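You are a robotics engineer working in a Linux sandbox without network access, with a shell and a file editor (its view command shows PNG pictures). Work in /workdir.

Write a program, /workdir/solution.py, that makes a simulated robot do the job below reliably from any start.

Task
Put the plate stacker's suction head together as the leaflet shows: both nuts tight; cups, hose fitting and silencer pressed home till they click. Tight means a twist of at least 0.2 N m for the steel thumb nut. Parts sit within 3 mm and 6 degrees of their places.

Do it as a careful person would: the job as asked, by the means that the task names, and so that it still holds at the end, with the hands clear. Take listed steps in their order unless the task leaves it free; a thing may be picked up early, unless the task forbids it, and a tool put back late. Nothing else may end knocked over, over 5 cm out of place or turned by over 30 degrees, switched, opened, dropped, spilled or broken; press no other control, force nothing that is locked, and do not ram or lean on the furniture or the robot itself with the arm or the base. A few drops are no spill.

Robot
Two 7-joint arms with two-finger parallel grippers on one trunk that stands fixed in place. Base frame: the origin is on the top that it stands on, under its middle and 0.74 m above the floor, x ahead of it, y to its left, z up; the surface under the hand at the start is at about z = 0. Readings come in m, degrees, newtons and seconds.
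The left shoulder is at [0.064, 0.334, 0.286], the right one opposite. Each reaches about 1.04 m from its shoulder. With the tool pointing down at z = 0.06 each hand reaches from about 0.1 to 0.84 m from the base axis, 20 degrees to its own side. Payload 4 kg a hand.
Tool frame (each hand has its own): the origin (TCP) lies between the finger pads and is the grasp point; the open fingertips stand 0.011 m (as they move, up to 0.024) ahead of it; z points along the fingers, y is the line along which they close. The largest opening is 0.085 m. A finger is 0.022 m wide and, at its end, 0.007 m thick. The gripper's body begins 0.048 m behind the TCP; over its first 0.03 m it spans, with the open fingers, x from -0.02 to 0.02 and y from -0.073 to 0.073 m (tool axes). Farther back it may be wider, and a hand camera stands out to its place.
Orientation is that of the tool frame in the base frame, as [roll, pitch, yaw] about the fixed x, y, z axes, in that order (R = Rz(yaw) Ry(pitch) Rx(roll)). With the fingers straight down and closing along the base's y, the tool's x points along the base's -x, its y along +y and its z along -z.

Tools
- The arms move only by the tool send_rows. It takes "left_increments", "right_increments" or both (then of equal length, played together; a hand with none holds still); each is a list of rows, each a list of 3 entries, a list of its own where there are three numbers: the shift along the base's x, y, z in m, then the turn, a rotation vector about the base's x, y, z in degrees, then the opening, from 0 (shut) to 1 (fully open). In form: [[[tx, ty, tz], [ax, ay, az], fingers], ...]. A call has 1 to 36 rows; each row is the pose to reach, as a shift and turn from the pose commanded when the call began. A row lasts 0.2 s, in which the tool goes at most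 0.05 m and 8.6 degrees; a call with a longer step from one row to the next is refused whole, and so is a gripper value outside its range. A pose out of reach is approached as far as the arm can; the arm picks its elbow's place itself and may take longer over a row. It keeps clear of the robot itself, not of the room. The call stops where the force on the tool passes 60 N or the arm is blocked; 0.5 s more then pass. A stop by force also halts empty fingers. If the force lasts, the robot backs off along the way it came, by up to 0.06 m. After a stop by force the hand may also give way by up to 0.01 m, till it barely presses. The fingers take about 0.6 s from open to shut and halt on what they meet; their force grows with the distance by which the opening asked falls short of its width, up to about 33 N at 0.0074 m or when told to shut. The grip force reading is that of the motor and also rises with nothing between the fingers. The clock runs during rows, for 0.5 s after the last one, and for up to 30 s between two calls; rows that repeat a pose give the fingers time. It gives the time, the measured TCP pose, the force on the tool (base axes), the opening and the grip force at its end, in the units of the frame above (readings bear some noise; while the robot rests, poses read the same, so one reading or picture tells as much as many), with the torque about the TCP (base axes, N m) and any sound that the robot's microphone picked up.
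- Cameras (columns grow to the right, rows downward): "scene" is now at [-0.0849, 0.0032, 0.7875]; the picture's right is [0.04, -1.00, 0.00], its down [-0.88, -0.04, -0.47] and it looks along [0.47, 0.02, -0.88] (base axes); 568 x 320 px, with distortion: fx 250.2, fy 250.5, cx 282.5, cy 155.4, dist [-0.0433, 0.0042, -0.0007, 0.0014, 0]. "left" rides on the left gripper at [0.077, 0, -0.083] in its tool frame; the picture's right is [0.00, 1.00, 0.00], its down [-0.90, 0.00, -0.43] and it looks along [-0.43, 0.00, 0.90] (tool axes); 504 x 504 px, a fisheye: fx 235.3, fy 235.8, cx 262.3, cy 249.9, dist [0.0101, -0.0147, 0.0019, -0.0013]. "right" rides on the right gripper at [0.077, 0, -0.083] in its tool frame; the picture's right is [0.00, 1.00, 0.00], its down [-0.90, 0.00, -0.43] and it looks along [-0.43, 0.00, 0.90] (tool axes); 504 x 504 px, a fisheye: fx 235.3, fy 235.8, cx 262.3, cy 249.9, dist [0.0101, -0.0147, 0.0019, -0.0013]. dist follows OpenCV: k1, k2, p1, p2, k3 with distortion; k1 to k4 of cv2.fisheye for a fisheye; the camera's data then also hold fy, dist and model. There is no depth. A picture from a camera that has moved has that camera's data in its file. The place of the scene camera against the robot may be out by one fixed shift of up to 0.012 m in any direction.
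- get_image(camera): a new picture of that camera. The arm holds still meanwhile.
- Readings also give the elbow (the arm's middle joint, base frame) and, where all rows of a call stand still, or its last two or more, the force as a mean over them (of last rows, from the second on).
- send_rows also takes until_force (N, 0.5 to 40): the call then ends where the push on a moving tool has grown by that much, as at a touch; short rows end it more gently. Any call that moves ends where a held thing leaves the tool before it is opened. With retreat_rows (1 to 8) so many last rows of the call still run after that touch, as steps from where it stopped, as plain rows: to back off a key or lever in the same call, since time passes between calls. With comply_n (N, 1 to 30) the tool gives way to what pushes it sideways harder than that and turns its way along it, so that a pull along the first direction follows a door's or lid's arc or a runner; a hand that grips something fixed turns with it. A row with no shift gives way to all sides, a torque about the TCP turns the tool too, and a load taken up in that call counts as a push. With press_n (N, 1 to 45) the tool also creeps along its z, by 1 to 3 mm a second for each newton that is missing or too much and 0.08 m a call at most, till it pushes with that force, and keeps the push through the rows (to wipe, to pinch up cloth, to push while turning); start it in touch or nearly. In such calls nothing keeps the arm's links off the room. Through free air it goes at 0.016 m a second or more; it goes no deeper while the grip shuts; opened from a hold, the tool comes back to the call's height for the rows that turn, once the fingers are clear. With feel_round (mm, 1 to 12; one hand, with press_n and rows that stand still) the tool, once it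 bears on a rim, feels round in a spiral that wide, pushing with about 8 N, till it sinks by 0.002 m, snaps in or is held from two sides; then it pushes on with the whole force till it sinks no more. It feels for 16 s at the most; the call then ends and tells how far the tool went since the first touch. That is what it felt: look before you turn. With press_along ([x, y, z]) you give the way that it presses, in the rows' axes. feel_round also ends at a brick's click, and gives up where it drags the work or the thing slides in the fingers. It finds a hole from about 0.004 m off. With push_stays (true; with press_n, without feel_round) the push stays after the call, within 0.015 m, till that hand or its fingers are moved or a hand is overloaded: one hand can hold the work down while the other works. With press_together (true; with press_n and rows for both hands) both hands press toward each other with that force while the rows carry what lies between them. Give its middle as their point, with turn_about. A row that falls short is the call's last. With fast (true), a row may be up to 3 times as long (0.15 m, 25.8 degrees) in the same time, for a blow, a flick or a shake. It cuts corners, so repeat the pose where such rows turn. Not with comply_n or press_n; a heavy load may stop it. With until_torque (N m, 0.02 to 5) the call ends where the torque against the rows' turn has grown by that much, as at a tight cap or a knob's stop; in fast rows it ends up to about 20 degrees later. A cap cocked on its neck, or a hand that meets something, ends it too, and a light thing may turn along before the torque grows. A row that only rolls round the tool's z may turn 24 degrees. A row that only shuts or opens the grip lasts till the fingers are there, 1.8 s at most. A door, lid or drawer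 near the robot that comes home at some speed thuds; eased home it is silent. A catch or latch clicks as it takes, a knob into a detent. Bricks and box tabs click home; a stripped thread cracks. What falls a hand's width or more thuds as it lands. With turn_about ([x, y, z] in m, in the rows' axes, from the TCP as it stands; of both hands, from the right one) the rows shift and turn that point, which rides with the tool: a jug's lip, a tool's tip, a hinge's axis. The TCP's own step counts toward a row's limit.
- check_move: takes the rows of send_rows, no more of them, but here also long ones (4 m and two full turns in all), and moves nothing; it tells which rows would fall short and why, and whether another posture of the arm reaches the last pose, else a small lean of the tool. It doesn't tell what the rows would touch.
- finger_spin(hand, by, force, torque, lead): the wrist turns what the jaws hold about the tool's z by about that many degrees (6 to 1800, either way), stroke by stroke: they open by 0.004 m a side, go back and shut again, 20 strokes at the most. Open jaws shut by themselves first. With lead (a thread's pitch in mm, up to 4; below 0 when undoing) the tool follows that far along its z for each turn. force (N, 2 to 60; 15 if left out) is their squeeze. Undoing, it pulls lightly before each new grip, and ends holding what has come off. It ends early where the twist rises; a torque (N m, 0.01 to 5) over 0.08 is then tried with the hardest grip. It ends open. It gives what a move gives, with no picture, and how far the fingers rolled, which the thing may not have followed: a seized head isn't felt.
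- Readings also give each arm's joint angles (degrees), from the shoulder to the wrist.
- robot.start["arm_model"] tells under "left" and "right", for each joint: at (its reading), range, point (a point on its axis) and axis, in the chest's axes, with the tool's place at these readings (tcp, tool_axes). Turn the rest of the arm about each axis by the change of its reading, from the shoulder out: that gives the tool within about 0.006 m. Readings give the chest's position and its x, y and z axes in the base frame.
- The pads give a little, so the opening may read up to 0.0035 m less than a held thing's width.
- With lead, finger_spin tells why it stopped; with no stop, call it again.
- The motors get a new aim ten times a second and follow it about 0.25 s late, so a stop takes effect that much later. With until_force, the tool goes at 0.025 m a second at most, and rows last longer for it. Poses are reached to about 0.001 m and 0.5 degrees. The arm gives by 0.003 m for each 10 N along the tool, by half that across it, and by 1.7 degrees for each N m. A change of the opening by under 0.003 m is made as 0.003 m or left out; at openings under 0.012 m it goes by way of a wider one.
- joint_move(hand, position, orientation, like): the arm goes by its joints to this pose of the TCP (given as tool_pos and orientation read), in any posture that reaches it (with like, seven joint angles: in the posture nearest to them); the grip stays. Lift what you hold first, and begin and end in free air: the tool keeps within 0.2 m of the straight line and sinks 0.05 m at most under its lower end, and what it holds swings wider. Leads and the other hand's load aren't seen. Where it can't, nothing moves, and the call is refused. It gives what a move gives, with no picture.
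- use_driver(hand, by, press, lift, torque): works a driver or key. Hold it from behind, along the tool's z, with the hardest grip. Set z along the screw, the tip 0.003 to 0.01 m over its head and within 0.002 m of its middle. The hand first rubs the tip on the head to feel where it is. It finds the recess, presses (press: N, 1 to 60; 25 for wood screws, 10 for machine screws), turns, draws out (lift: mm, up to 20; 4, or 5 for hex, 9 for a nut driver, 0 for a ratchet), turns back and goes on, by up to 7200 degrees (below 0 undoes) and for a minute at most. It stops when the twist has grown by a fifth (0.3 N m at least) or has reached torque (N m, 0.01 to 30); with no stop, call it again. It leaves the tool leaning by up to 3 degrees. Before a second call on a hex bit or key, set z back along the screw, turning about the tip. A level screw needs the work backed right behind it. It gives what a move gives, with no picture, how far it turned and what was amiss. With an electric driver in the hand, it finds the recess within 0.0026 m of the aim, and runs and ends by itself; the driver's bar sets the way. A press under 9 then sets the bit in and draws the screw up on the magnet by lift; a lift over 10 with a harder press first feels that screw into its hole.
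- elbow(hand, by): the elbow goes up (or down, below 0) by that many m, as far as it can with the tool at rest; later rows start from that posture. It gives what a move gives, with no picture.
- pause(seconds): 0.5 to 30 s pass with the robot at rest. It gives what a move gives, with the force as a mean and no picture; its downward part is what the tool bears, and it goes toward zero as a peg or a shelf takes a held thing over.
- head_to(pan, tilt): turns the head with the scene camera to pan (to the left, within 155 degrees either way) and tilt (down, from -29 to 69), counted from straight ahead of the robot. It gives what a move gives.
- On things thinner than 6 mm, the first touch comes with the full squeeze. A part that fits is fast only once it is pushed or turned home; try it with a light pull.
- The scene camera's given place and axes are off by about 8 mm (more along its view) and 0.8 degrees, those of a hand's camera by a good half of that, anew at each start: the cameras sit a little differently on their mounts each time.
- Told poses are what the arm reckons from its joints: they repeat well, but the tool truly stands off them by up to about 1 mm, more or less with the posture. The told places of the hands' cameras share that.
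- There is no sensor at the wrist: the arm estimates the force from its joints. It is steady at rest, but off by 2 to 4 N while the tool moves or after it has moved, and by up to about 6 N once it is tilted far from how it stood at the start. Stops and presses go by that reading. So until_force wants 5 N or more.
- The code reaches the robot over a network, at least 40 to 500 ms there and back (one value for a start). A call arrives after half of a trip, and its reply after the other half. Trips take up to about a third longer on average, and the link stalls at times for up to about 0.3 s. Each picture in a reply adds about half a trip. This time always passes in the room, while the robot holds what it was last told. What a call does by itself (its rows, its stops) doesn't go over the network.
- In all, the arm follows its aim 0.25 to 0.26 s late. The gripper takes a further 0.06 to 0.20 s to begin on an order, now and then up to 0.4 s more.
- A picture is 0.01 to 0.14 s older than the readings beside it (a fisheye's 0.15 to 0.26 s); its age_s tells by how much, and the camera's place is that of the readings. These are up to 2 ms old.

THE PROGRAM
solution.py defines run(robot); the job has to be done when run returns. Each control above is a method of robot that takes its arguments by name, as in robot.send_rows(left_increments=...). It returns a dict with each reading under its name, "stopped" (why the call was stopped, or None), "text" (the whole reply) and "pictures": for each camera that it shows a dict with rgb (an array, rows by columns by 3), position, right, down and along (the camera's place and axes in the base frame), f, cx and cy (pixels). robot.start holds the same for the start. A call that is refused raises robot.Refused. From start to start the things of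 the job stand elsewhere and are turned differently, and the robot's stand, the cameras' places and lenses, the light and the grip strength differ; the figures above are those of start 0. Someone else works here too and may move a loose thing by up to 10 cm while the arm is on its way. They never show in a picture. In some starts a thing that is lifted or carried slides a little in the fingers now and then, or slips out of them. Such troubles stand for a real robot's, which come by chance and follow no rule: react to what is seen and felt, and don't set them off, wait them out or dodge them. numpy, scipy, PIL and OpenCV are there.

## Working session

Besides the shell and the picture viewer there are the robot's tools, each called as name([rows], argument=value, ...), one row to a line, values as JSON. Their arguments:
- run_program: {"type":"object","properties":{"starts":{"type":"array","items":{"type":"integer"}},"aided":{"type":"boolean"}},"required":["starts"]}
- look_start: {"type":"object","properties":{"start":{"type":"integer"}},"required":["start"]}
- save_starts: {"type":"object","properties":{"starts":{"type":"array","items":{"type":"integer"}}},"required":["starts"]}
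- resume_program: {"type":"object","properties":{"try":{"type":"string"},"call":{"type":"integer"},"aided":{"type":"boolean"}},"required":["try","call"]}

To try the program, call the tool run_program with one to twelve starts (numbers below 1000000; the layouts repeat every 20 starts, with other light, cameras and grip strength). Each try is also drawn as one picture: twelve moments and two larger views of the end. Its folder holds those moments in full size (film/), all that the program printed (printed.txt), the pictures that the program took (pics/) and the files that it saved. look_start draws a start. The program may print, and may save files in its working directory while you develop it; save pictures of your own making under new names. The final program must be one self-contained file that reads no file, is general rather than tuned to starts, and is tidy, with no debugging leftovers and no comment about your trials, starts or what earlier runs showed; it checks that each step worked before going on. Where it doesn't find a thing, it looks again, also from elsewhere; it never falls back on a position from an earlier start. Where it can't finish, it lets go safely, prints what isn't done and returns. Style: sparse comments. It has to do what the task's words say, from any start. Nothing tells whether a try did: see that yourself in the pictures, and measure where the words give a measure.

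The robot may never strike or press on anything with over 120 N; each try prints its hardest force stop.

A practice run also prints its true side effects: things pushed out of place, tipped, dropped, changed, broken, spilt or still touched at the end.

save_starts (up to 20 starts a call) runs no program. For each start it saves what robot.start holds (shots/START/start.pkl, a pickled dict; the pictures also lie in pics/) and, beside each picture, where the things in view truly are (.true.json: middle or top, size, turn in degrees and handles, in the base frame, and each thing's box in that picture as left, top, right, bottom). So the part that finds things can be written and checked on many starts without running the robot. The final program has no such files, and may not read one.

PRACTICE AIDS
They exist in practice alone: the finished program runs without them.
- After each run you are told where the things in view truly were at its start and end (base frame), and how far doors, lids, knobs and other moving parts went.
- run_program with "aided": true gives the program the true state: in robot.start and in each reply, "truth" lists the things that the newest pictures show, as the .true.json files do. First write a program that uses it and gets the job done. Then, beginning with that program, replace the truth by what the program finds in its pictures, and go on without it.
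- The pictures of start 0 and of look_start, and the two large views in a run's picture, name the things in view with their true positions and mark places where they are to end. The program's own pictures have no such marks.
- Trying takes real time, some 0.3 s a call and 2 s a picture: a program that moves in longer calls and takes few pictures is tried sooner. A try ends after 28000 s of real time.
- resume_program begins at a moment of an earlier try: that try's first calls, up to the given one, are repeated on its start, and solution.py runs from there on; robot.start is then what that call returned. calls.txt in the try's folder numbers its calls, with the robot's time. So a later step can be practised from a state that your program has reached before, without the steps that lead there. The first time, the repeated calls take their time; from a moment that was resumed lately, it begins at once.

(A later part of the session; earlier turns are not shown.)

```bash
cd /workdir && wc -l src/*.py && ls dev
```

```text
    84 src/a_geometry.py
    82 src/b_kinematics.py
   160 src/c_shapes.py
   153 src/d_camera.py
    86 src/e1_station.py
   195 src/e2_parts.py
   359 src/e3_sight.py
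    98 src/f_arm.py
   314 src/g_cell.py
   192 src/h_planner.py
   314 src/i_steps.py
  2037 total
base.py
brief.py
cases.py
cases2.py
colours.py
cs.py
drop_main.py
ed.py
fake.py
fit1.py
fit2.py
fit3.py
fit4.py
geo.py
he0_left.npy
he0_right.npy
ins.py
kp.py
log_main.py
mont.py
par.sh
phys2_main.py
phys3_main.py
phys_main.py
plane.py
side.py
simple.py
src_018
src_020
src_021
src_022
survey_main.py
sv.py
t_det.py
t_drop.py
t_drop2.py
t_ex.py
t_ex2.py
t_ex3.py
t_ex4.py
t_ex5.py
t_f.py
t_flow.py
t_g.py
t_hand.py
t_id.py
t_id2.py
t_leaf.py
t_map.py
t_ph.py
t_ph2.py
t_ph3.py
t_ph4.py
t_plan.py
t_plan2.py
t_rack.py
t_rough.py
x_main.py
```

```bash
cd /workdir && cat src/a_geometry.py src/c_shapes.py src/d_camera.py
```

```text
"""Assembles the plate stacker's suction head in the order of its leaflet."""
import collections
import contextlib
import functools
import itertools

import cv2
import numpy as np
from scipy.optimize import least_squares
from scipy.sparse.csgraph import dijkstra
from scipy.spatial.transform import Rotation

MM = 1e-3
EX, EY, EZ = np.eye(3)
CAMERA_AT = np.array([0.077, 0.0, -0.083])
DOWN = np.diag([-1.0, 1.0, -1.0])


class Trouble(Exception):
    """A step did not work out; it may be tried again."""


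class Refusal(Trouble):
    """The robot would not make a move."""


def unit(v):
    v = np.asarray(v, float)
    return v / (np.linalg.norm(v, axis=-1, keepdims=True) + 1e-12)


def turn(vector):
    return Rotation.from_rotvec(vector).as_matrix()


def about_z(degrees):
    return turn(np.radians(degrees) * EZ)


def rotvec(R):
    return Rotation.from_matrix(R).as_rotvec()


def angle(a, b):
    return float(np.degrees(np.arccos(np.clip(unit(a) @ unit(b), -1, 1))))


def attitude(yaw=0.0, tilt=0.0, side=0.0):
    """Tool axes: fingers down, the camera toward the robot; tilt swings the fingers away from the camera."""
    return about_z(yaw) @ turn(np.radians(side) * EX) @ turn(-np.radians(tilt) * EY) @ DOWN


def frame_of(axis):
    z = unit(axis)
    x = unit(np.cross(EY if abs(z[1]) < 0.9 else EX, z))
    return np.column_stack([x, np.cross(z, x), z])


class Pose:
    def __init__(self, p=(0, 0, 0), R=np.eye(3)):
        self.p, self.R = np.array(p, float), np.array(R, float)

    def __call__(self, points):
        return np.asarray(points, float) @ self.R.T + self.p

    def __mul__(self, other):
        return Pose(self(other.p), self.R @ other.R)

    def inv(self):
        return Pose(-self.p @ self.R, self.R.T)

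    def local(self, points):
        return (np.asarray(points, float) - self.p) @ self.R

    def shifted(self, d):
        return Pose(self.p + d, self.R)

    def nudged(self, v):
        """Moved by a shift and a rotation vector in its own axes."""
        return self * Pose(v[:3], turn(v[3:6]))

    @property
    def axis(self):
        return self.R[:, 2]


# ---------------------------------------------------------------- shapes of the robot and the station

TABLE, STEEL, DARK, PLEATS, BRASS, BRONZE, BLUE, RED, SHADE, PAPER, OTHER = range(11)


class Shape:
    """A box, or a cylinder about its z axis when round. A pad widens it for collision checks."""

    def __init__(self, pose, half, skin=OTHER, round=False, pad=0.0):
        self.pose, self.half, self.skin, self.round, self.pad = pose, np.array(half, float), skin, round, pad

    def placed(self, pose):
        return Shape(pose * self.pose, self.half, self.skin, self.round, self.pad)

    def distance(self, points):
        d = np.abs(self.pose.local(points))
        if self.round:
            d = np.stack([np.hypot(d[..., 0], d[..., 1]), d[..., 2]], -1) - self.half[1:]
        else:
            d = d - self.half
        return np.linalg.norm(np.maximum(d, 0), axis=-1) + np.minimum(d.max(-1), 0) - self.pad

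    def hit(self, origin, rays):
        """How far each ray runs before it meets the shape."""
        o, d = self.pose.local(origin), rays @ self.pose.R + 1e-12
        a, b = (-self.half - o) / d, (self.half - o) / d
        near, far = np.minimum(a, b).max(-1), np.maximum(a, b).min(-1)
        if self.round:
            k = d[..., 0] ** 2 + d[..., 1] ** 2
            mid = -(d[..., :2] @ o[:2]) / k
            span = mid ** 2 - (o[:2] @ o[:2] - self.half[0] ** 2) / k
            root = np.sqrt(np.maximum(span, 0))
            near, far = np.maximum(near, mid - root), np.minimum(far, mid + root)
        return np.where((near < far) & (near > 0), near, np.inf)

    def surface(self, spacing):
        counts = np.ceil(2 * self.half / spacing).astype(int) + 1
        grid = np.stack(np.meshgrid(*[np.linspace(-1, 1, n) for n in counts]), -1).reshape(-1, 3)
        grid = grid[np.abs(grid).max(1) == 1]
        if self.round:
            grid[:, :2] /= np.maximum(np.hypot(grid[:, :1], grid[:, 1:2]), 1)
        return self.pose(grid * self.half)


def block(x, y, z, skin=OTHER, pad=0.0):
    """A box from its ranges in mm."""
    ranges = np.array([x, y, z]) * MM
    return Shape(Pose(ranges.mean(1)), np.ptp(ranges, axis=1) / 2, skin, pad=pad)


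def rod(a, b, radius, skin=OTHER, pad=0.0):
    a, b = np.array(a, float), np.array(b, float)
    return Shape(Pose((a + b) / 2, frame_of(b - a)), [radius, radius, np.linalg.norm(b - a) / 2], skin, True, pad)


def top_of(shape):
    return shape.pose.p[2] + np.abs(shape.pose.R[2]) @ shape.half


def clearance(shapes, points, radii=0.0, enough=0.03):
    """Least gap between the shapes and each set of spheres; points has the shape (sets, spheres, 3)."""
    radii = np.broadcast_to(radii, points.shape[:-1])
    gaps = np.full(points.shape[:-1], enough)
    low, high = points.min((0, 1)), points.max((0, 1))
    for shape in shapes:
        reach = np.abs(shape.pose.R) @ shape.half + shape.pad + enough
        a, b = shape.pose.p - reach, shape.pose.p + reach
        if (a > high + radii.max()).any() or (b < low - radii.max()).any():
            continue
        near = (points[..., 2] - radii < b[2]) & (points[..., 1] + radii > a[1]) & (points[..., 1] - radii < b[1])
        gaps[near] = np.minimum(gaps[near], shape.distance(points[near]) - radii[near])
    return gaps.min(-1)


def fingertip(width):
    """How far the fingertips stand ahead of the TCP."""
    return np.sqrt(0.0575 ** 2 - (width / 2 - 0.0057) ** 2) - 0.033


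def gripper_shapes(width):
    """The pads first, then the linkage and the palm, in tool axes."""
    h, tip = width / 2 / MM, fingertip(width) / MM
    swing = 0.8 * (1 - h / 42.5) - 0.13
    crank = (30.6 + 31.8 * np.cos(swing), -83 + 31.8 * np.sin(swing))
    pads = [block((-11, 11), (h, h + 7), (tip - 38, tip)), block((-9, 9), (h + 7, h + 12.5), (tip - 38, tip - 6))]
    links = [block((-14, 14), (h + 1, h + 16), (tip - 52, tip - 38))]
    knee = (h + 25.5, tip - 50.5)
    for a, b, wide in (((13.2, -77), (h + 7.5, tip - 44), 19.5), (crank, knee, 18), ((h + 9, tip - 41), knee, 14)):
        a, b = np.array([0, *a]) * MM, np.array([0, *b]) * MM
        along = unit(b - a)
        pose = Pose((a + b) / 2, np.column_stack([EX, np.cross(along, EX), along]))
        links.append(Shape(pose, [wide * MM, 0.0065, np.linalg.norm(b - a) / 2 + 0.004]))
    half_turn = Pose(R=about_z(180))
    return (pads + [s.placed(half_turn) for s in pads],
            links + [s.placed(half_turn) for s in links] + [block((-20, 20), (-25, 25), (-100, -48))])


@functools.lru_cache(64)
def gripper_spheres(width):
    pads, links = gripper_shapes(width)
    groups = [(s.surface(0.0056), 0.0) for s in pads] + [(s.surface(0.014), 0.002) for s in links]
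    groups += [([(0, y, -0.082) for y in (-0.028, 0.028)], 0.022),
               (circle((0, 0, -0.086), 0.053, 24)[0], 0.002), (circle((0, 0, -0.103), 0.037, 10)[0], 0.017),
               ([(0, 0, -0.138)], 0.054), ([(0, 0, z) for z in np.arange(-0.17, -0.31, -0.022)], 0.044),
               ([(0.084, 0, -0.1)], 0.028), ([(0.053, 0, -0.112)], 0.02),
               ([(0.056, y, -0.158) for y in (-0.03, 0, 0.03)], 0.027)]
    return np.vstack([g for g, _ in groups]), np.concatenate([np.full(len(g), r) for g, r in groups])


def limb_spheres(points):
    """Spheres along the upper arm and the forearm, from joint points of shape (n, 8, 3)."""
    upper, fore = np.linspace(0.35, 1, 8)[:, None], np.linspace(0.1, 1, 9)[:, None]
    centres = [points[:, 1:2] * (1 - upper) + points[:, 3:4] * upper, points[:, 3:4] * (1 - fore) + points[:, 5:6] * fore]
    return np.concatenate(centres, 1), np.r_[np.full(8, 0.06), np.linspace(0.06, 0.05, 9)]


POST = [rod((0, 0, 0), (0, 0, 0.09), 0.055, pad=0.003), block((-130, 66), (-28, 28), (88, 107), pad=0.004),
        rod((0, 0, 0.1), (-0.11, 0, 0.8), 0.03, pad=0.01)]
BEHIND_POST = block((-900, -100), (-1, 1), (0, 1200))
UNSEEN = [block((-2000, 2000), (-2000, 2000), (-100, 120)), block((400, 2000), (-2000, 2000), (0, 230)),
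          block((650, 2000), (-2000, 2000), (0, 2000))]

# The station in its own frame: the origin is on the table under the middle of the manifold bar.
BAR_TOP = 0.052
PLATE_SEAT = 0.067
PLATE_TOP = 0.073
STUD_TOP = 0.0855
BORES = [(x, y) for x in (0.017, -0.017) for y in (0.036, -0.036)]
STUDS = [(0.0, 0.078), (0.0, -0.078)]
AIR_IN, EXHAUST = (0.0, 0.119), (0.0, -0.119)
PLATE_REST = Pose((0.1, 0.26, 0.012), about_z(90))
STEM_RACK = [(0.004, 0.217 + 0.042 * k, 0.006) for k in range(4)]
TABLE_TOP = block((-350, 435), (-610, 610), (-100, 0), TABLE)
PLATE_SHADOW = block((68, 132), (200, 320), (-1, 0.1), STEEL)
FIXTURES = [
    TABLE_TOP,
    block((-400, 480), (620, 2000), (-100, 10)),
    block((475, 600), (-2000, 2000), (-100, 1500)),
    block((-52, 52), (-150, 150), (0, 8), BLUE),
    block((-32, 32), (-135, 135), (8, 52), STEEL),
    block((-64, 24), (196, 364), (0, 32), STEEL), block((-64, 24), (184, 376), (0, 4), STEEL),
    block((-64, 24), (-364, -196), (0, 20), STEEL), block((-64, 24), (-376, -184), (0, 4), STEEL),
    block((68, 132), (200, 208), (0, 12), STEEL), block((68, 132), (312, 320), (0, 12), STEEL),
    block((90, 110), (208, 312), (0, 4), STEEL),
    block((-32, -14), (99, 135), (51, 52.1)), block((-32, -14), (-135, -99), (51, 52.1)),
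    *[block((-44, 44), (y - 14, y + 14), (8, 38), BLUE) for y in (-99, 99)],
    *[rod((-0.049, y, 0.023), (0.049, y, 0.023), 0.005, STEEL) for y in (-0.099, 0.099)],
    *[rod((x, y, BAR_TOP), (x, y, top), r, STEEL) for x, y in STUDS for top, r in ((PLATE_SEAT, 0.008), (STUD_TOP, 0.004))],
    *[rod((x, y, BAR_TOP), (x, y, BAR_TOP + 0.0002), 0.0085 if x else 0.0115, STEEL) for x, y in [(0, 0), *BORES]],
    *[rod((-0.044, y, 0.032), (-0.044, y, 0.0322), 0.0085, STEEL) for _, y, _ in STEM_RACK],
]


def leaflet_shapes(pose, spare=0.0):
    """The leaflet and the stand behind it; pose is the middle of its lower edge."""
    face = pose * Pose(R=turn(np.radians(30) * EY))
    half = 210 + spare / MM
    return [block((0, 150), (-half, half), (0, 300), PAPER, 0.006 + spare).placed(face)]


# ---------------------------------------------------------------- pictures

def camera_pose(picture):
    u, _, vt = np.linalg.svd(np.column_stack([picture['right'], picture['down'], picture['along']]))
    return Pose(picture['position'], u @ vt)


def sample(image, uv):
    flat = np.asarray(uv, np.float32).reshape(-1, 2)
    grid = np.zeros((len(flat) // 1024 * 1024 + 1024, 2), np.float32)
    grid[:len(flat)] = flat
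    values = cv2.remap(image, grid.reshape(-1, 1024, 2), None, cv2.INTER_LINEAR)
    return values.reshape((-1,) + image.shape[2:])[:len(flat)].reshape(np.shape(uv)[:-1] + image.shape[2:])


class View:
    """A picture with the pose of its camera; for a hand's camera also the tool's pose and opening."""

    def __init__(self, picture, cam, tool=None, width=0.0, robot=()):
        self.cam, self.tool, self.width, self.robot = cam, tool, width, list(robot)
        self.rgb = cv2.GaussianBlur(np.asarray(picture['rgb'], np.float32), (0, 0), 0.6)
        self.f = np.array([picture['f'], picture.get('fy', picture['f'])])
        self.centre = np.array([picture['cx'], picture['cy']])
        self.k = np.array(picture.get('dist', np.zeros(5)), float)
        self.fisheye = picture.get('model') == 'fisheye'

    def bend(self, theta):
        t, k = theta ** 2, self.k
        return 1 + t * (k[0] + t * (k[1] + t * (k[2] + t * k[3])))

    def project(self, points, cam=None):
        q = (cam or self.cam).local(points)
        if self.fisheye:
            r = np.hypot(q[..., :1], q[..., 1:2]) + 1e-12
            theta = np.minimum(np.arctan2(r, q[..., 2:]), 1.5)
            return q[..., :2] / r * theta * self.bend(theta) * self.f + self.centre
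        xy = np.clip(q[..., :2] / np.maximum(q[..., 2:], 1e-3), -2, 2)
        r2 = (xy ** 2).sum(-1, keepdims=True)
        return xy * (1 + r2 * (self.k[0] + r2 * self.k[1])) * self.f + self.centre

    def rays(self, uv):
        xy = (np.asarray(uv, float) - self.centre) / self.f
        r = theta = np.linalg.norm(xy, axis=-1, keepdims=True) + 1e-12
        for _ in range(4):
            theta = r / self.bend(theta)
        return np.concatenate([xy / r * np.sin(theta), np.cos(theta)], -1) @ self.cam.R.T

    def inside(self, uv, margin=6):
        size = np.array(self.rgb.shape[1::-1])
        framed = ((uv > margin) & (uv < size - margin)).all(-1)
        return framed & (np.linalg.norm(uv - self.centre, axis=-1) < 250 - margin) if self.fisheye else framed

    def in_sight(self, points, shapes, slack=0.0015):
        """Which points show in the picture with neither the robot nor one of the shapes before them."""
        away = points - self.cam.p
        far = np.linalg.norm(away, axis=-1)
        seen = self.inside(self.project(points))
        for shape in self.robot + list(shapes):
            seen &= shape.hit(self.cam.p, away / far[..., None]) > far - slack
        return seen

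    def normals(self, points, tangents):
        uv = self.project(points)
        along = unit(self.project(points + 1e-4 * tangents) - uv)
        return uv, along[:, ::-1] * (1, -1)

    def steps(self, uv, normal, offsets):
        """Colour change per pixel across a line, at offsets along its normal."""
        along = normal[:, ::-1] * (-1, 1)
        at = uv[:, None] + offsets[:, None] * normal[:, None]
        change = sum(sample(self.rgb, at + 0.6 * normal[:, None] + s * along[:, None])
                     - sample(self.rgb, at - 0.6 * normal[:, None] + s * along[:, None]) for s in (-0.8, 0, 0.8))
        return np.linalg.norm(change, axis=-1) / 3.6

    def edges(self, points, tangents, reach):
        """The picture's edge next to each point of an outline: its pixel, its normal and whether there is one."""
        uv, normal = self.normals(points, tangents)
        offsets = np.arange(-reach - 0.5, reach + 0.6, 0.25)
        g = self.steps(uv, normal, offsets)
        peak = (g[:, 1:-1] >= g[:, :-2]) & (g[:, 1:-1] > g[:, 2:])
        worth = peak * np.sqrt(g[:, 1:-1]) * np.exp(-0.7 * (offsets[1:-1] / reach) ** 2)
        i, k = np.arange(len(g)), worth.argmax(1) + 1
        a, b, c = g[i, k - 1], g[i, k], g[i, k + 1]
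        offset = offsets[k] + 0.125 * np.clip((a - c) / (a - 2 * b + c - 1e-9), -1, 1)
        return uv + offset[:, None] * normal, normal, (worth.max(1) > 0) & (b > 4)


def circle(centre, radius, n):
    a = (np.arange(n) + 0.5) * 2 * np.pi / n
    return np.c_[radius * np.cos(a), radius * np.sin(a), 0 * a] + centre, np.c_[-np.sin(a), np.cos(a), 0 * a]


def stroke(a, b, n):
    a, b = np.array(a, float), np.array(b, float)
    return a + (np.arange(n)[:, None] + 0.5) / n * (b - a), np.tile(unit(b - a), (n, 1))


def rectangle(hx, hy, z, spacing=0.008):
    corners = np.array([(-hx, -hy, z), (hx, -hy, z), (hx, hy, z), (-hx, hy, z)])
    return [stroke(a, b, int(np.linalg.norm(b - a) / spacing)) for a, b in zip(corners, np.roll(corners, -1, 0))]


def joined(curves):
    return np.vstack([c[0] for c in curves]), np.vstack([c[1] for c in curves])


def bar_outline(bores=True):
    curves = rectangle(0.03175, 0.135, BAR_TOP) + rectangle(0.052, 0.15, 0.0078, 0.012)
    curves += [circle((x, y, BAR_TOP), 0.00525, 16) for x, y in (AIR_IN, EXHAUST)]
    if bores:
        curves += [circle((0, 0, BAR_TOP), 0.0114, 28)] + [circle((x, y, BAR_TOP), 0.00837, 20) for x, y in BORES]
    return joined(curves)


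def fit_edges(views, place, outlines, start, spread, reaches=(3, 2, 1.5), prior=None):
    """Fits parameters so that the outlines fall on the pictures' edges.

    place(v, i) gives the outline's pose and the camera's pose for view i, outlines(v, i) its visible points and
    tangents. spread holds the parameters' standard deviations about prior. Returns them and the share that fits.
    """
    v, spread = np.array(start, float), np.array(spread, float)
    prior = v.copy() if prior is None else prior
    share = 0.0
    for reach in reaches:
        matches, total = [], 0
        for i, view in enumerate(views):
            pose, cam = place(v, i)
            points, tangents = outlines(v, i)
            if len(points):
                seen = view.cam * cam.inv() * pose
                uv, normal, found = view.edges(seen(points), tangents @ seen.R.T, reach)
                matches.append((i, points[found], uv[found], normal[found]))
                total += len(points)
        if sum(len(m[1]) for m in matches) < 8:
            return v, 0.0

        def misses(u):
            gaps = []
            for i, points, uv, normal in matches:
                pose, cam = place(u, i)
                gaps.append(((views[i].project(pose(points), cam) - uv) * normal).sum(1))
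            return np.concatenate(gaps)

        scale = max(0.35, reach / 4)
        for _ in range(3):
            r = misses(v)
            J = np.column_stack([(misses(v + 1e-6 * e) - r) / 1e-6 for e in np.eye(len(v))])
            weight = 1 / (1 + (r / scale) ** 2) / 0.7 ** 2
            v = v - np.linalg.solve((J.T * weight) @ J + np.diag(spread ** -2), (J.T * weight) @ r + (v - prior) / spread ** 2)
        share = (np.abs(misses(v)) < 0.8).sum() / total
    return v, share
```

```bash
cd /workdir && cat src/e1_station.py src/e2_parts.py
```

```text
# ---------------------------------------------------------------- finding the station

def rough_station(view):
    """Matches the blue plate, the grey bar on it and the table around it in a top view of the scene picture."""
    cell = 0.004
    x, y = np.meshgrid(np.arange(-0.1, 0.8, cell), np.arange(-0.8, 0.8, cell), indexing='ij')
    layers = []
    for z in (0.008, BAR_TOP):
        rgb = sample(view.rgb, view.project(np.stack([x, y, np.full_like(x, z)], -1))) + 8
        layers.append(np.log(rgb[..., 2] / rgb[..., 0]))
    table = np.median(layers[0][(np.abs(x - 0.25) < 0.2) & (np.abs(y) < 0.35)])
    low, high = (layer - table for layer in layers)
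    blue, plain, grey = low > 0.8, np.abs(low) < 0.12, (high > 0.15) & (high < 0.7)
    u, v = np.meshgrid(np.arange(-50, 51) * cell, np.arange(-50, 51) * cell, indexing='ij')
    best, found = 1.6, None
    for yaw in range(-30, 31, 2):
        a, b, _ = np.moveaxis(np.stack([u, v, 0 * u], -1) @ about_z(yaw), -1, 0)
        zones = ((blue, (a > -0.052) & (a < -0.032) & (np.abs(b) < 0.15)),
                 (grey, (np.abs(a) < 0.03) & (np.abs(b) < 0.135)),
                 (plain, ((a > -0.075) & (a < -0.056) & (np.abs(b) < 0.15))
                  | ((np.abs(a + 0.01) < 0.05) & (np.abs(np.abs(b) - 0.165) < 0.012))))
        shares = [cv2.filter2D(mask.astype(np.float32), -1, np.float32(zone / zone.sum())) for mask, zone in zones]
        score = np.where(shares[0] > 0.4, sum(shares), 0)
        i = np.unravel_index(score.argmax(), score.shape)
        if score[i] > best:
            best, found = score[i], Pose((x[i], y[i], 0), about_z(yaw))
    return found


def match_outline(view, pose, outline, shifts, yaws):
    """The pose, among shifted and turned ones, whose outline lies on the strongest edges."""
    points, tangents = outline
    best, found = -1.0, pose
    for yaw in yaws:
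        turned = Pose(pose.p, about_z(yaw) @ pose.R)
        world = turned(points)
        _, normal = view.normals(world, tangents @ turned.R.T)
        uv = view.project(world + shifts[:, None])
        change = np.linalg.norm(sample(view.rgb, uv + 1.5 * normal) - sample(view.rgb, uv - 1.5 * normal), axis=-1)
        score = (np.minimum(change, 50) * view.inside(uv)).mean(1)
        if score.max() > best:
            best, found = score.max(), turned.shifted(shifts[score.argmax()])
    return found


def grid(reach, step, heights=(0.0,)):
    side = np.arange(-reach, reach + step / 2, step)
    return np.array(list(itertools.product(side, side, heights)))


def station_edges(view, pose, outline, shapes=()):
    points, tangents = outline
    seen = view.in_sight(pose(points), [s.placed(pose) for s in FIXTURES] + list(shapes))
    return points[seen], tangents[seen]


def fit_mount(views, mount, station):
    """The camera's pose on the hand and the bar's pose that agree best with all views."""
    outline = bar_outline()
    bar = match_outline(views[0], station, outline, grid(0.045, 0.0018), np.arange(-4, 4.1, 1))
    loose = []
    for view in views:
        rough = match_outline(view, bar, outline, grid(0.015, 0.0015, (-0.006, -0.002, 0.002, 0.006)), (-1, 0, 1))
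        visible = station_edges(view, rough, outline)
        v, _ = fit_edges([view], lambda v, i: (rough.nudged(v), view.cam), lambda v, i: visible, np.zeros(6),
                         [0.01] * 3 + [0.02] * 3, (4, 3, 2))
        loose.append(rough.nudged(v))

    def place(v, i):
        return Pose(bar.p + v[6:9], turn(v[9] * EZ) @ bar.R), views[i].tool.shifted(v[10 + 3 * i:13 + 3 * i]) * mount.nudged(v)

    def disagreement(v):
        corners = np.array([(x, y, BAR_TOP) for x in (-0.03, 0.03) for y in (-0.1, 0.1)])
        gaps = [cam.local(pose(corners)) - view.cam.local(seen(corners))
                for (pose, cam), view, seen in zip((place(v, i) for i in range(len(views))), views, loose)]
        return np.r_[np.ravel(gaps) / 0.0005, (v - prior) / spread]

    spread = np.array([0.006] * 3 + [0.012] * 3 + [0.02, 0.02, 0.0007, 0.1] + [0.0002] * 3 * len(views))
    prior = np.zeros(len(spread))
    prior[8] = -bar.p[2]
    v = least_squares(disagreement, prior, x_scale=spread, loss='soft_l1').x
    visible = [station_edges(view, seen, outline) for view, seen in zip(views, loose)]
    v, share = fit_edges(views, place, lambda v, i: visible[i], v, spread, (2.5, 1.5, 1.5), prior)
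    return mount.nudged(v), place(v, 0)[0], share


# ---------------------------------------------------------------- the parts

class Grasp:
    """The tool's pose in a part's frame and the part's width between the pads."""

    def __init__(self, tool, width, cost=0.0):
        self.tool, self.width, self.cost, self.short = tool, width, cost, 0.0
        self.corners = tool([(a, b * (width / 2 + 0.007), fingertip(width)) for a in (-0.011, 0.011) for b in (-1, 1)])
        self.low = self.corners[:, 2].min()


def tool_at(R, height, width, x, depth):
    """The tool's pose that has this height of a part's axis depth mm into the pads and x mm off their middle."""
    return Pose(height * EZ - R @ (x * MM, 0, fingertip(width) - depth * MM), R)


def between_pads(tool, width, heights):
    line = tool.local(heights[:, None] * EZ)
    return (np.abs(line[:, 0]) < 0.0105) & (line[:, 2] < fingertip(width) - 0.0005)


class Kind:
    """A turned part. Its outline lists (radius, height, skin up to the next point) in mm from foot to top.

    To seat it, the pads take it at one of the tilts between the heights of zone and stay above floor.
    In its seat it is sunk that deep. A soft part gives under each pad.
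    """
    rolls = range(0, 360, 15)

    def __init__(self, name, outline, zone, width, sunk=0, floor=-99, bore=0, give=0,
                 tilts=(0, 15, -15, 30, -30, 40, 50, 60, -45, -60)):
        self.name, self.zone, self.width, self.tilts = name, np.array(zone) * MM, width * MM, tilts
        self.sunk, self.floor, self.bore, self.give = sunk * MM, floor * MM, bore * MM, give * MM
        self.outline = np.array(outline)[:, :2] * MM
        self.radius, self.length = self.outline.max(0)
        self.sections = [(a, b, point[2]) for a, b, point in zip(self.outline, self.outline[1:], outline) if b[1] > a[1]]
        self.body = [rod(a[1] * EZ, b[1] * EZ, max(a[0], b[0]), skin) for a, b, skin in self.sections]
        self.core = [rod(a[1] * EZ, b[1] * EZ, min(a[0], b[0]) - 0.0002) for a, b, _ in self.sections]
        self.pieces = np.array([np.vstack([circle(z * EZ, r, 16)[0] for r, z in (a, b)]) for a, b, _ in self.sections])

    @property
    def size(self):
        """How far it reaches from its middle."""
        return np.linalg.norm(self.pieces - self.length / 2 * EZ, axis=-1).max()

    def rests(self):
        """The ways it can rest on a level top, as poses about its middle."""
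        r, z = self.outline.T
        centre = np.average((z[1:] + z[:-1]) / 2, weights=(r[1:] + r[:-1]) ** 2 * np.diff(z))
        pitch = min(np.radians(np.arange(-25, 25.1, 0.5)), key=lambda a: (r * np.cos(a) - (z - centre) * np.sin(a)).max())
        lying = [about_z(yaw) @ (np.cos(pitch), 0, np.sin(pitch)) for yaw in range(0, 360, 15)]
        return [self.resting(frame_of(axis)) for axis in (EZ, -EZ, *lying)]

    def steady_rests(self):
        """The upright and the lying rests in which it may be set down."""
        upright = [rest for rest in self.rests() if rest.axis[2] > 0.9 and self.outline[0, 0] > 0.006]
        lying = [rest for rest in self.rests() if abs(rest.axis[2]) < 0.9]
        return upright[::3], lying[::2]

    def tipped(self, rest):
        """The pose, on the way from standing on its head, from which it falls into a lying rest."""
        return self.resting(frame_of(unit(rest.axis * (1, 1, 0)) - 0.3 * EZ))

    def resting(self, R):
        pose = Pose(-R[:, 2] * self.length / 2, R)
        r, z = self.outline.T
        return pose.shifted(-(pose.p[2] + z * R[2, 2] - r * np.hypot(*R[:2, 2])).min() * EZ)

    def edges(self, eye):
        """Rims and side outlines as seen from eye, in the part's own frame."""
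        curves = [circle(z * EZ, r, int(r / 0.0003)) for r, z in self.outline]
        curves += [circle(z * EZ, self.bore, 14) for z in (0, self.length) if self.bore]
        for (r0, z0), (r1, z1), _ in self.sections:
            cosine = (r0 + (r1 - r0) / (z1 - z0) * (eye[2] - z0)) / np.hypot(*eye[:2])
            for side in (1, -1) if abs(cosine) < 0.9 and z1 - z0 > 0.003 else ():
                out = turn(side * np.arccos(cosine) * EZ) @ unit(eye * (1, 1, 0))
                curves.append(stroke(r0 * out + z0 * EZ, r1 * out + z1 * EZ, int((z1 - z0) / 0.0015)))
        return joined(curves)

    @functools.cache
    def seating_grasps(self):
        """Per tilt a list of grasps across the zone, best first. Some have to let go short of the seat."""
        choices, span = [], np.ptp(self.zone)
        for tilt in self.tilts:
            found = []
            for x, depth in itertools.product(range(-10, 11, 2), range(15)):
                grasp = Grasp(tool_at(attitude(0, tilt), self.zone.mean(), self.width, x, depth), self.width)
                contact = between_pads(grasp.tool, self.width, np.linspace(*self.zone, 40)).mean() * span
                grasp.short = max(0.0, self.sunk + 0.0012 - grasp.low)
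                grasp.cost = ((tilt / 50) ** 2 * (1 if tilt > 0 else 1.6) + abs(tilt) / 50 + grasp.short / 0.008 + abs(x) / 20
                              + 2 * (1 - min(1.0, contact / min(span - 0.002, 0.018))) + depth / 1000)
                if contact > min(0.007, 0.7 * span) and grasp.low > self.floor and grasp.short <= max(0.6 * self.sunk, 0):
                    found.append(grasp)
            choices.append(sorted(found, key=lambda grasp: grasp.cost))
        return choices

    @functools.cache
    def staging_grasps(self):
        """Lists of grasps anywhere across the part or on its ends, for setting it down again."""
        choices, heights = [], np.arange(0.0005, self.length, 0.001)
        radii = np.interp(heights, self.outline[:, 1], self.outline[:, 0])
        skin = np.vstack([circle(z * EZ, r, 24)[0] for r, z in zip(radii, heights)])
        for tilt, height in itertools.product((0, 30, 45, 60, 75, 90, 105, 120, 135, 150, -30, -60, -90, -120, -150), heights[3::4]):
            R, found = attitude(0, tilt), []
            for x, depth in itertools.product((0, 6, -6) if self.length < 0.025 else (0,), range(10, 0, -1)):
                held = radii[between_pads(tool_at(R, height, self.width, x, depth), self.width, heights)]
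                contact, width = (held > held.max() - 0.001 - self.give).sum(), 2 * held.max()
                tool = tool_at(R, height, width, x, depth)
                aside, across, ahead = tool.local(skin).T
                widest = across[(np.abs(aside) < 0.0118) & (ahead < fingertip(width) + 0.0008)].max()
                if contact > 5 and widest < width / 2 + 0.0006 + self.give:
                    cost = 2 * (1 - min(1.0, contact / 9)) + 100 * (self.width - width) + 20 * abs(height - self.zone.mean())
                    found.append(Grasp(tool, width, max(cost, 0) + 0.01 * abs(depth - 6) + 0.04 * abs(x)))
            choices.append(sorted(found, key=lambda grasp: grasp.cost))
        for lean in (0, 20, -20):
            R = attitude(0, 90) @ about_z(90) @ turn(np.radians(lean) * EY)
            choices.append([Grasp(tool_at(R, self.length / 2, self.length, 0, depth), self.length, 1.2) for depth in range(8, 1, -1)])
        return choices


class Plate(Kind):
    rolls = (0, 180)

    def __init__(self):
        super().__init__('keeper plate', [(28, 0, STEEL), (28, 6, STEEL)], zone=(0, 6), width=56, sunk=-8, tilts=(0,))
        self.body = self.core = [block((-94, 94), (-28, 28), (0, 6), DARK)]
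        self.pieces = np.array([block((x, x + 47), (-28, 28), (0, 6)).surface(1) for x in range(-94, 94, 47)])
        self.sections = self.sections * len(self.pieces)

    def rests(self):
        return [Pose(R=about_z(yaw)) for yaw in range(0, 180, 5)]

    def staging_grasps(self):
        return self.seating_grasps()

    def edges(self, eye):
        top = self.length * (eye[2] > 0)
        holes = [circle((y, x, top), r, 18) for places, r in ((BORES, 0.00575), (STUDS, 0.0045)) for x, y in places]
        return joined(rectangle(0.094, 0.028, top, 0.004) + holes)


FILTER = Kind('dust filter', [(9.5, 0, DARK), (11, 2, DARK), (11, 4, PLEATS), (11, 28, DARK), (11, 38, DARK)],
              zone=(26, 38), width=22, sunk=24)
BUSH = Kind('guide bush', [(8, 0, BRASS), (8, 23, BRASS), (11, 23, BRASS), (11, 32, BRASS)],
            zone=(23, 32), width=22, sunk=23, bore=4.4)
STEM = Kind('plunger stem', [(4, 0, STEEL), (4, 26, STEEL), (8, 26, STEEL), (8, 30, STEEL), (5, 30, STEEL), (5, 55, STEEL),
                             (3.25, 55, STEEL), (3.25, 65, STEEL)], zone=(33, 55), width=10, sunk=26, floor=32)
NUT = Kind('thumb nut', [(8, 0, STEEL), (8, 4, STEEL), (12.7, 4, STEEL), (12.7, 15, STEEL)],
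           zone=(4, 15), width=25, bore=4, tilts=(0,))
CUP = Kind('suction cup', [(8, 0, RED), (8, 9, RED), (12, 13, RED), (10, 17, RED), (14, 22, RED)],
           zone=(12, 22), width=28, give=5, tilts=(0,))
FITTING = Kind('hose fitting', [(5, 0, STEEL), (5, 12.5, STEEL), (7.5, 12.5, STEEL), (7.5, 21, BLUE), (8.3, 21, BLUE),
                                (8.3, 37, BLUE)], zone=(21, 37), width=16.6, sunk=12.5)
SILENCER = Kind('silencer', [(5, 0, BRASS), (5, 12.5, BRASS), (8, 12.5, BRASS), (8, 24, BRONZE), (7.5, 24, BRONZE),
                             (4.5, 44, BRONZE)], zone=(12.5, 24), width=16, sunk=12.5)
PLATE = Plate()
STOCK = {FILTER: 1, BUSH: 4, STEM: 4, PLATE: 1, NUT: 2, CUP: 4, FITTING: 1, SILENCER: 1}
GREY = [NUT, FILTER, STEM]
ALIKE = {kind: kinds for kinds in ([BUSH, SILENCER], GREY, [CUP], [FITTING], [PLATE]) for kind in kinds}


class Part:
    """Its pose has the origin at the middle of the foot and z toward the top.

    A sure part needs no closer look, a fixed one counts as scenery, and one that is askew leans on something.
    """

    def __init__(self, kind, pose, sure=False):
        self.kind, self.pose, self.sure = kind, pose, sure
        self.range, self.fixed, self.askew = np.inf, False, False

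    @property
    def middle(self):
        return self.pose(self.kind.length / 2 * EZ)

    @property
    def upright(self):
        return self.pose.axis[2] > 0.95

    @property
    def racked(self):
        return self.kind is STEM and self.upright and self.sure

    def shapes(self):
        return [shape.placed(self.pose) for shape in self.kind.body]

    def surface(self, spacing):
        return np.vstack([shape.surface(spacing) for shape in self.shapes()])

    def moved(self, v):
        """The pose after a shift and a turn about the part's middle."""
        R = turn(v[3:6])
        return Pose(self.middle + v[:3] + R @ (self.pose.p - self.middle), R @ self.pose.R)
```

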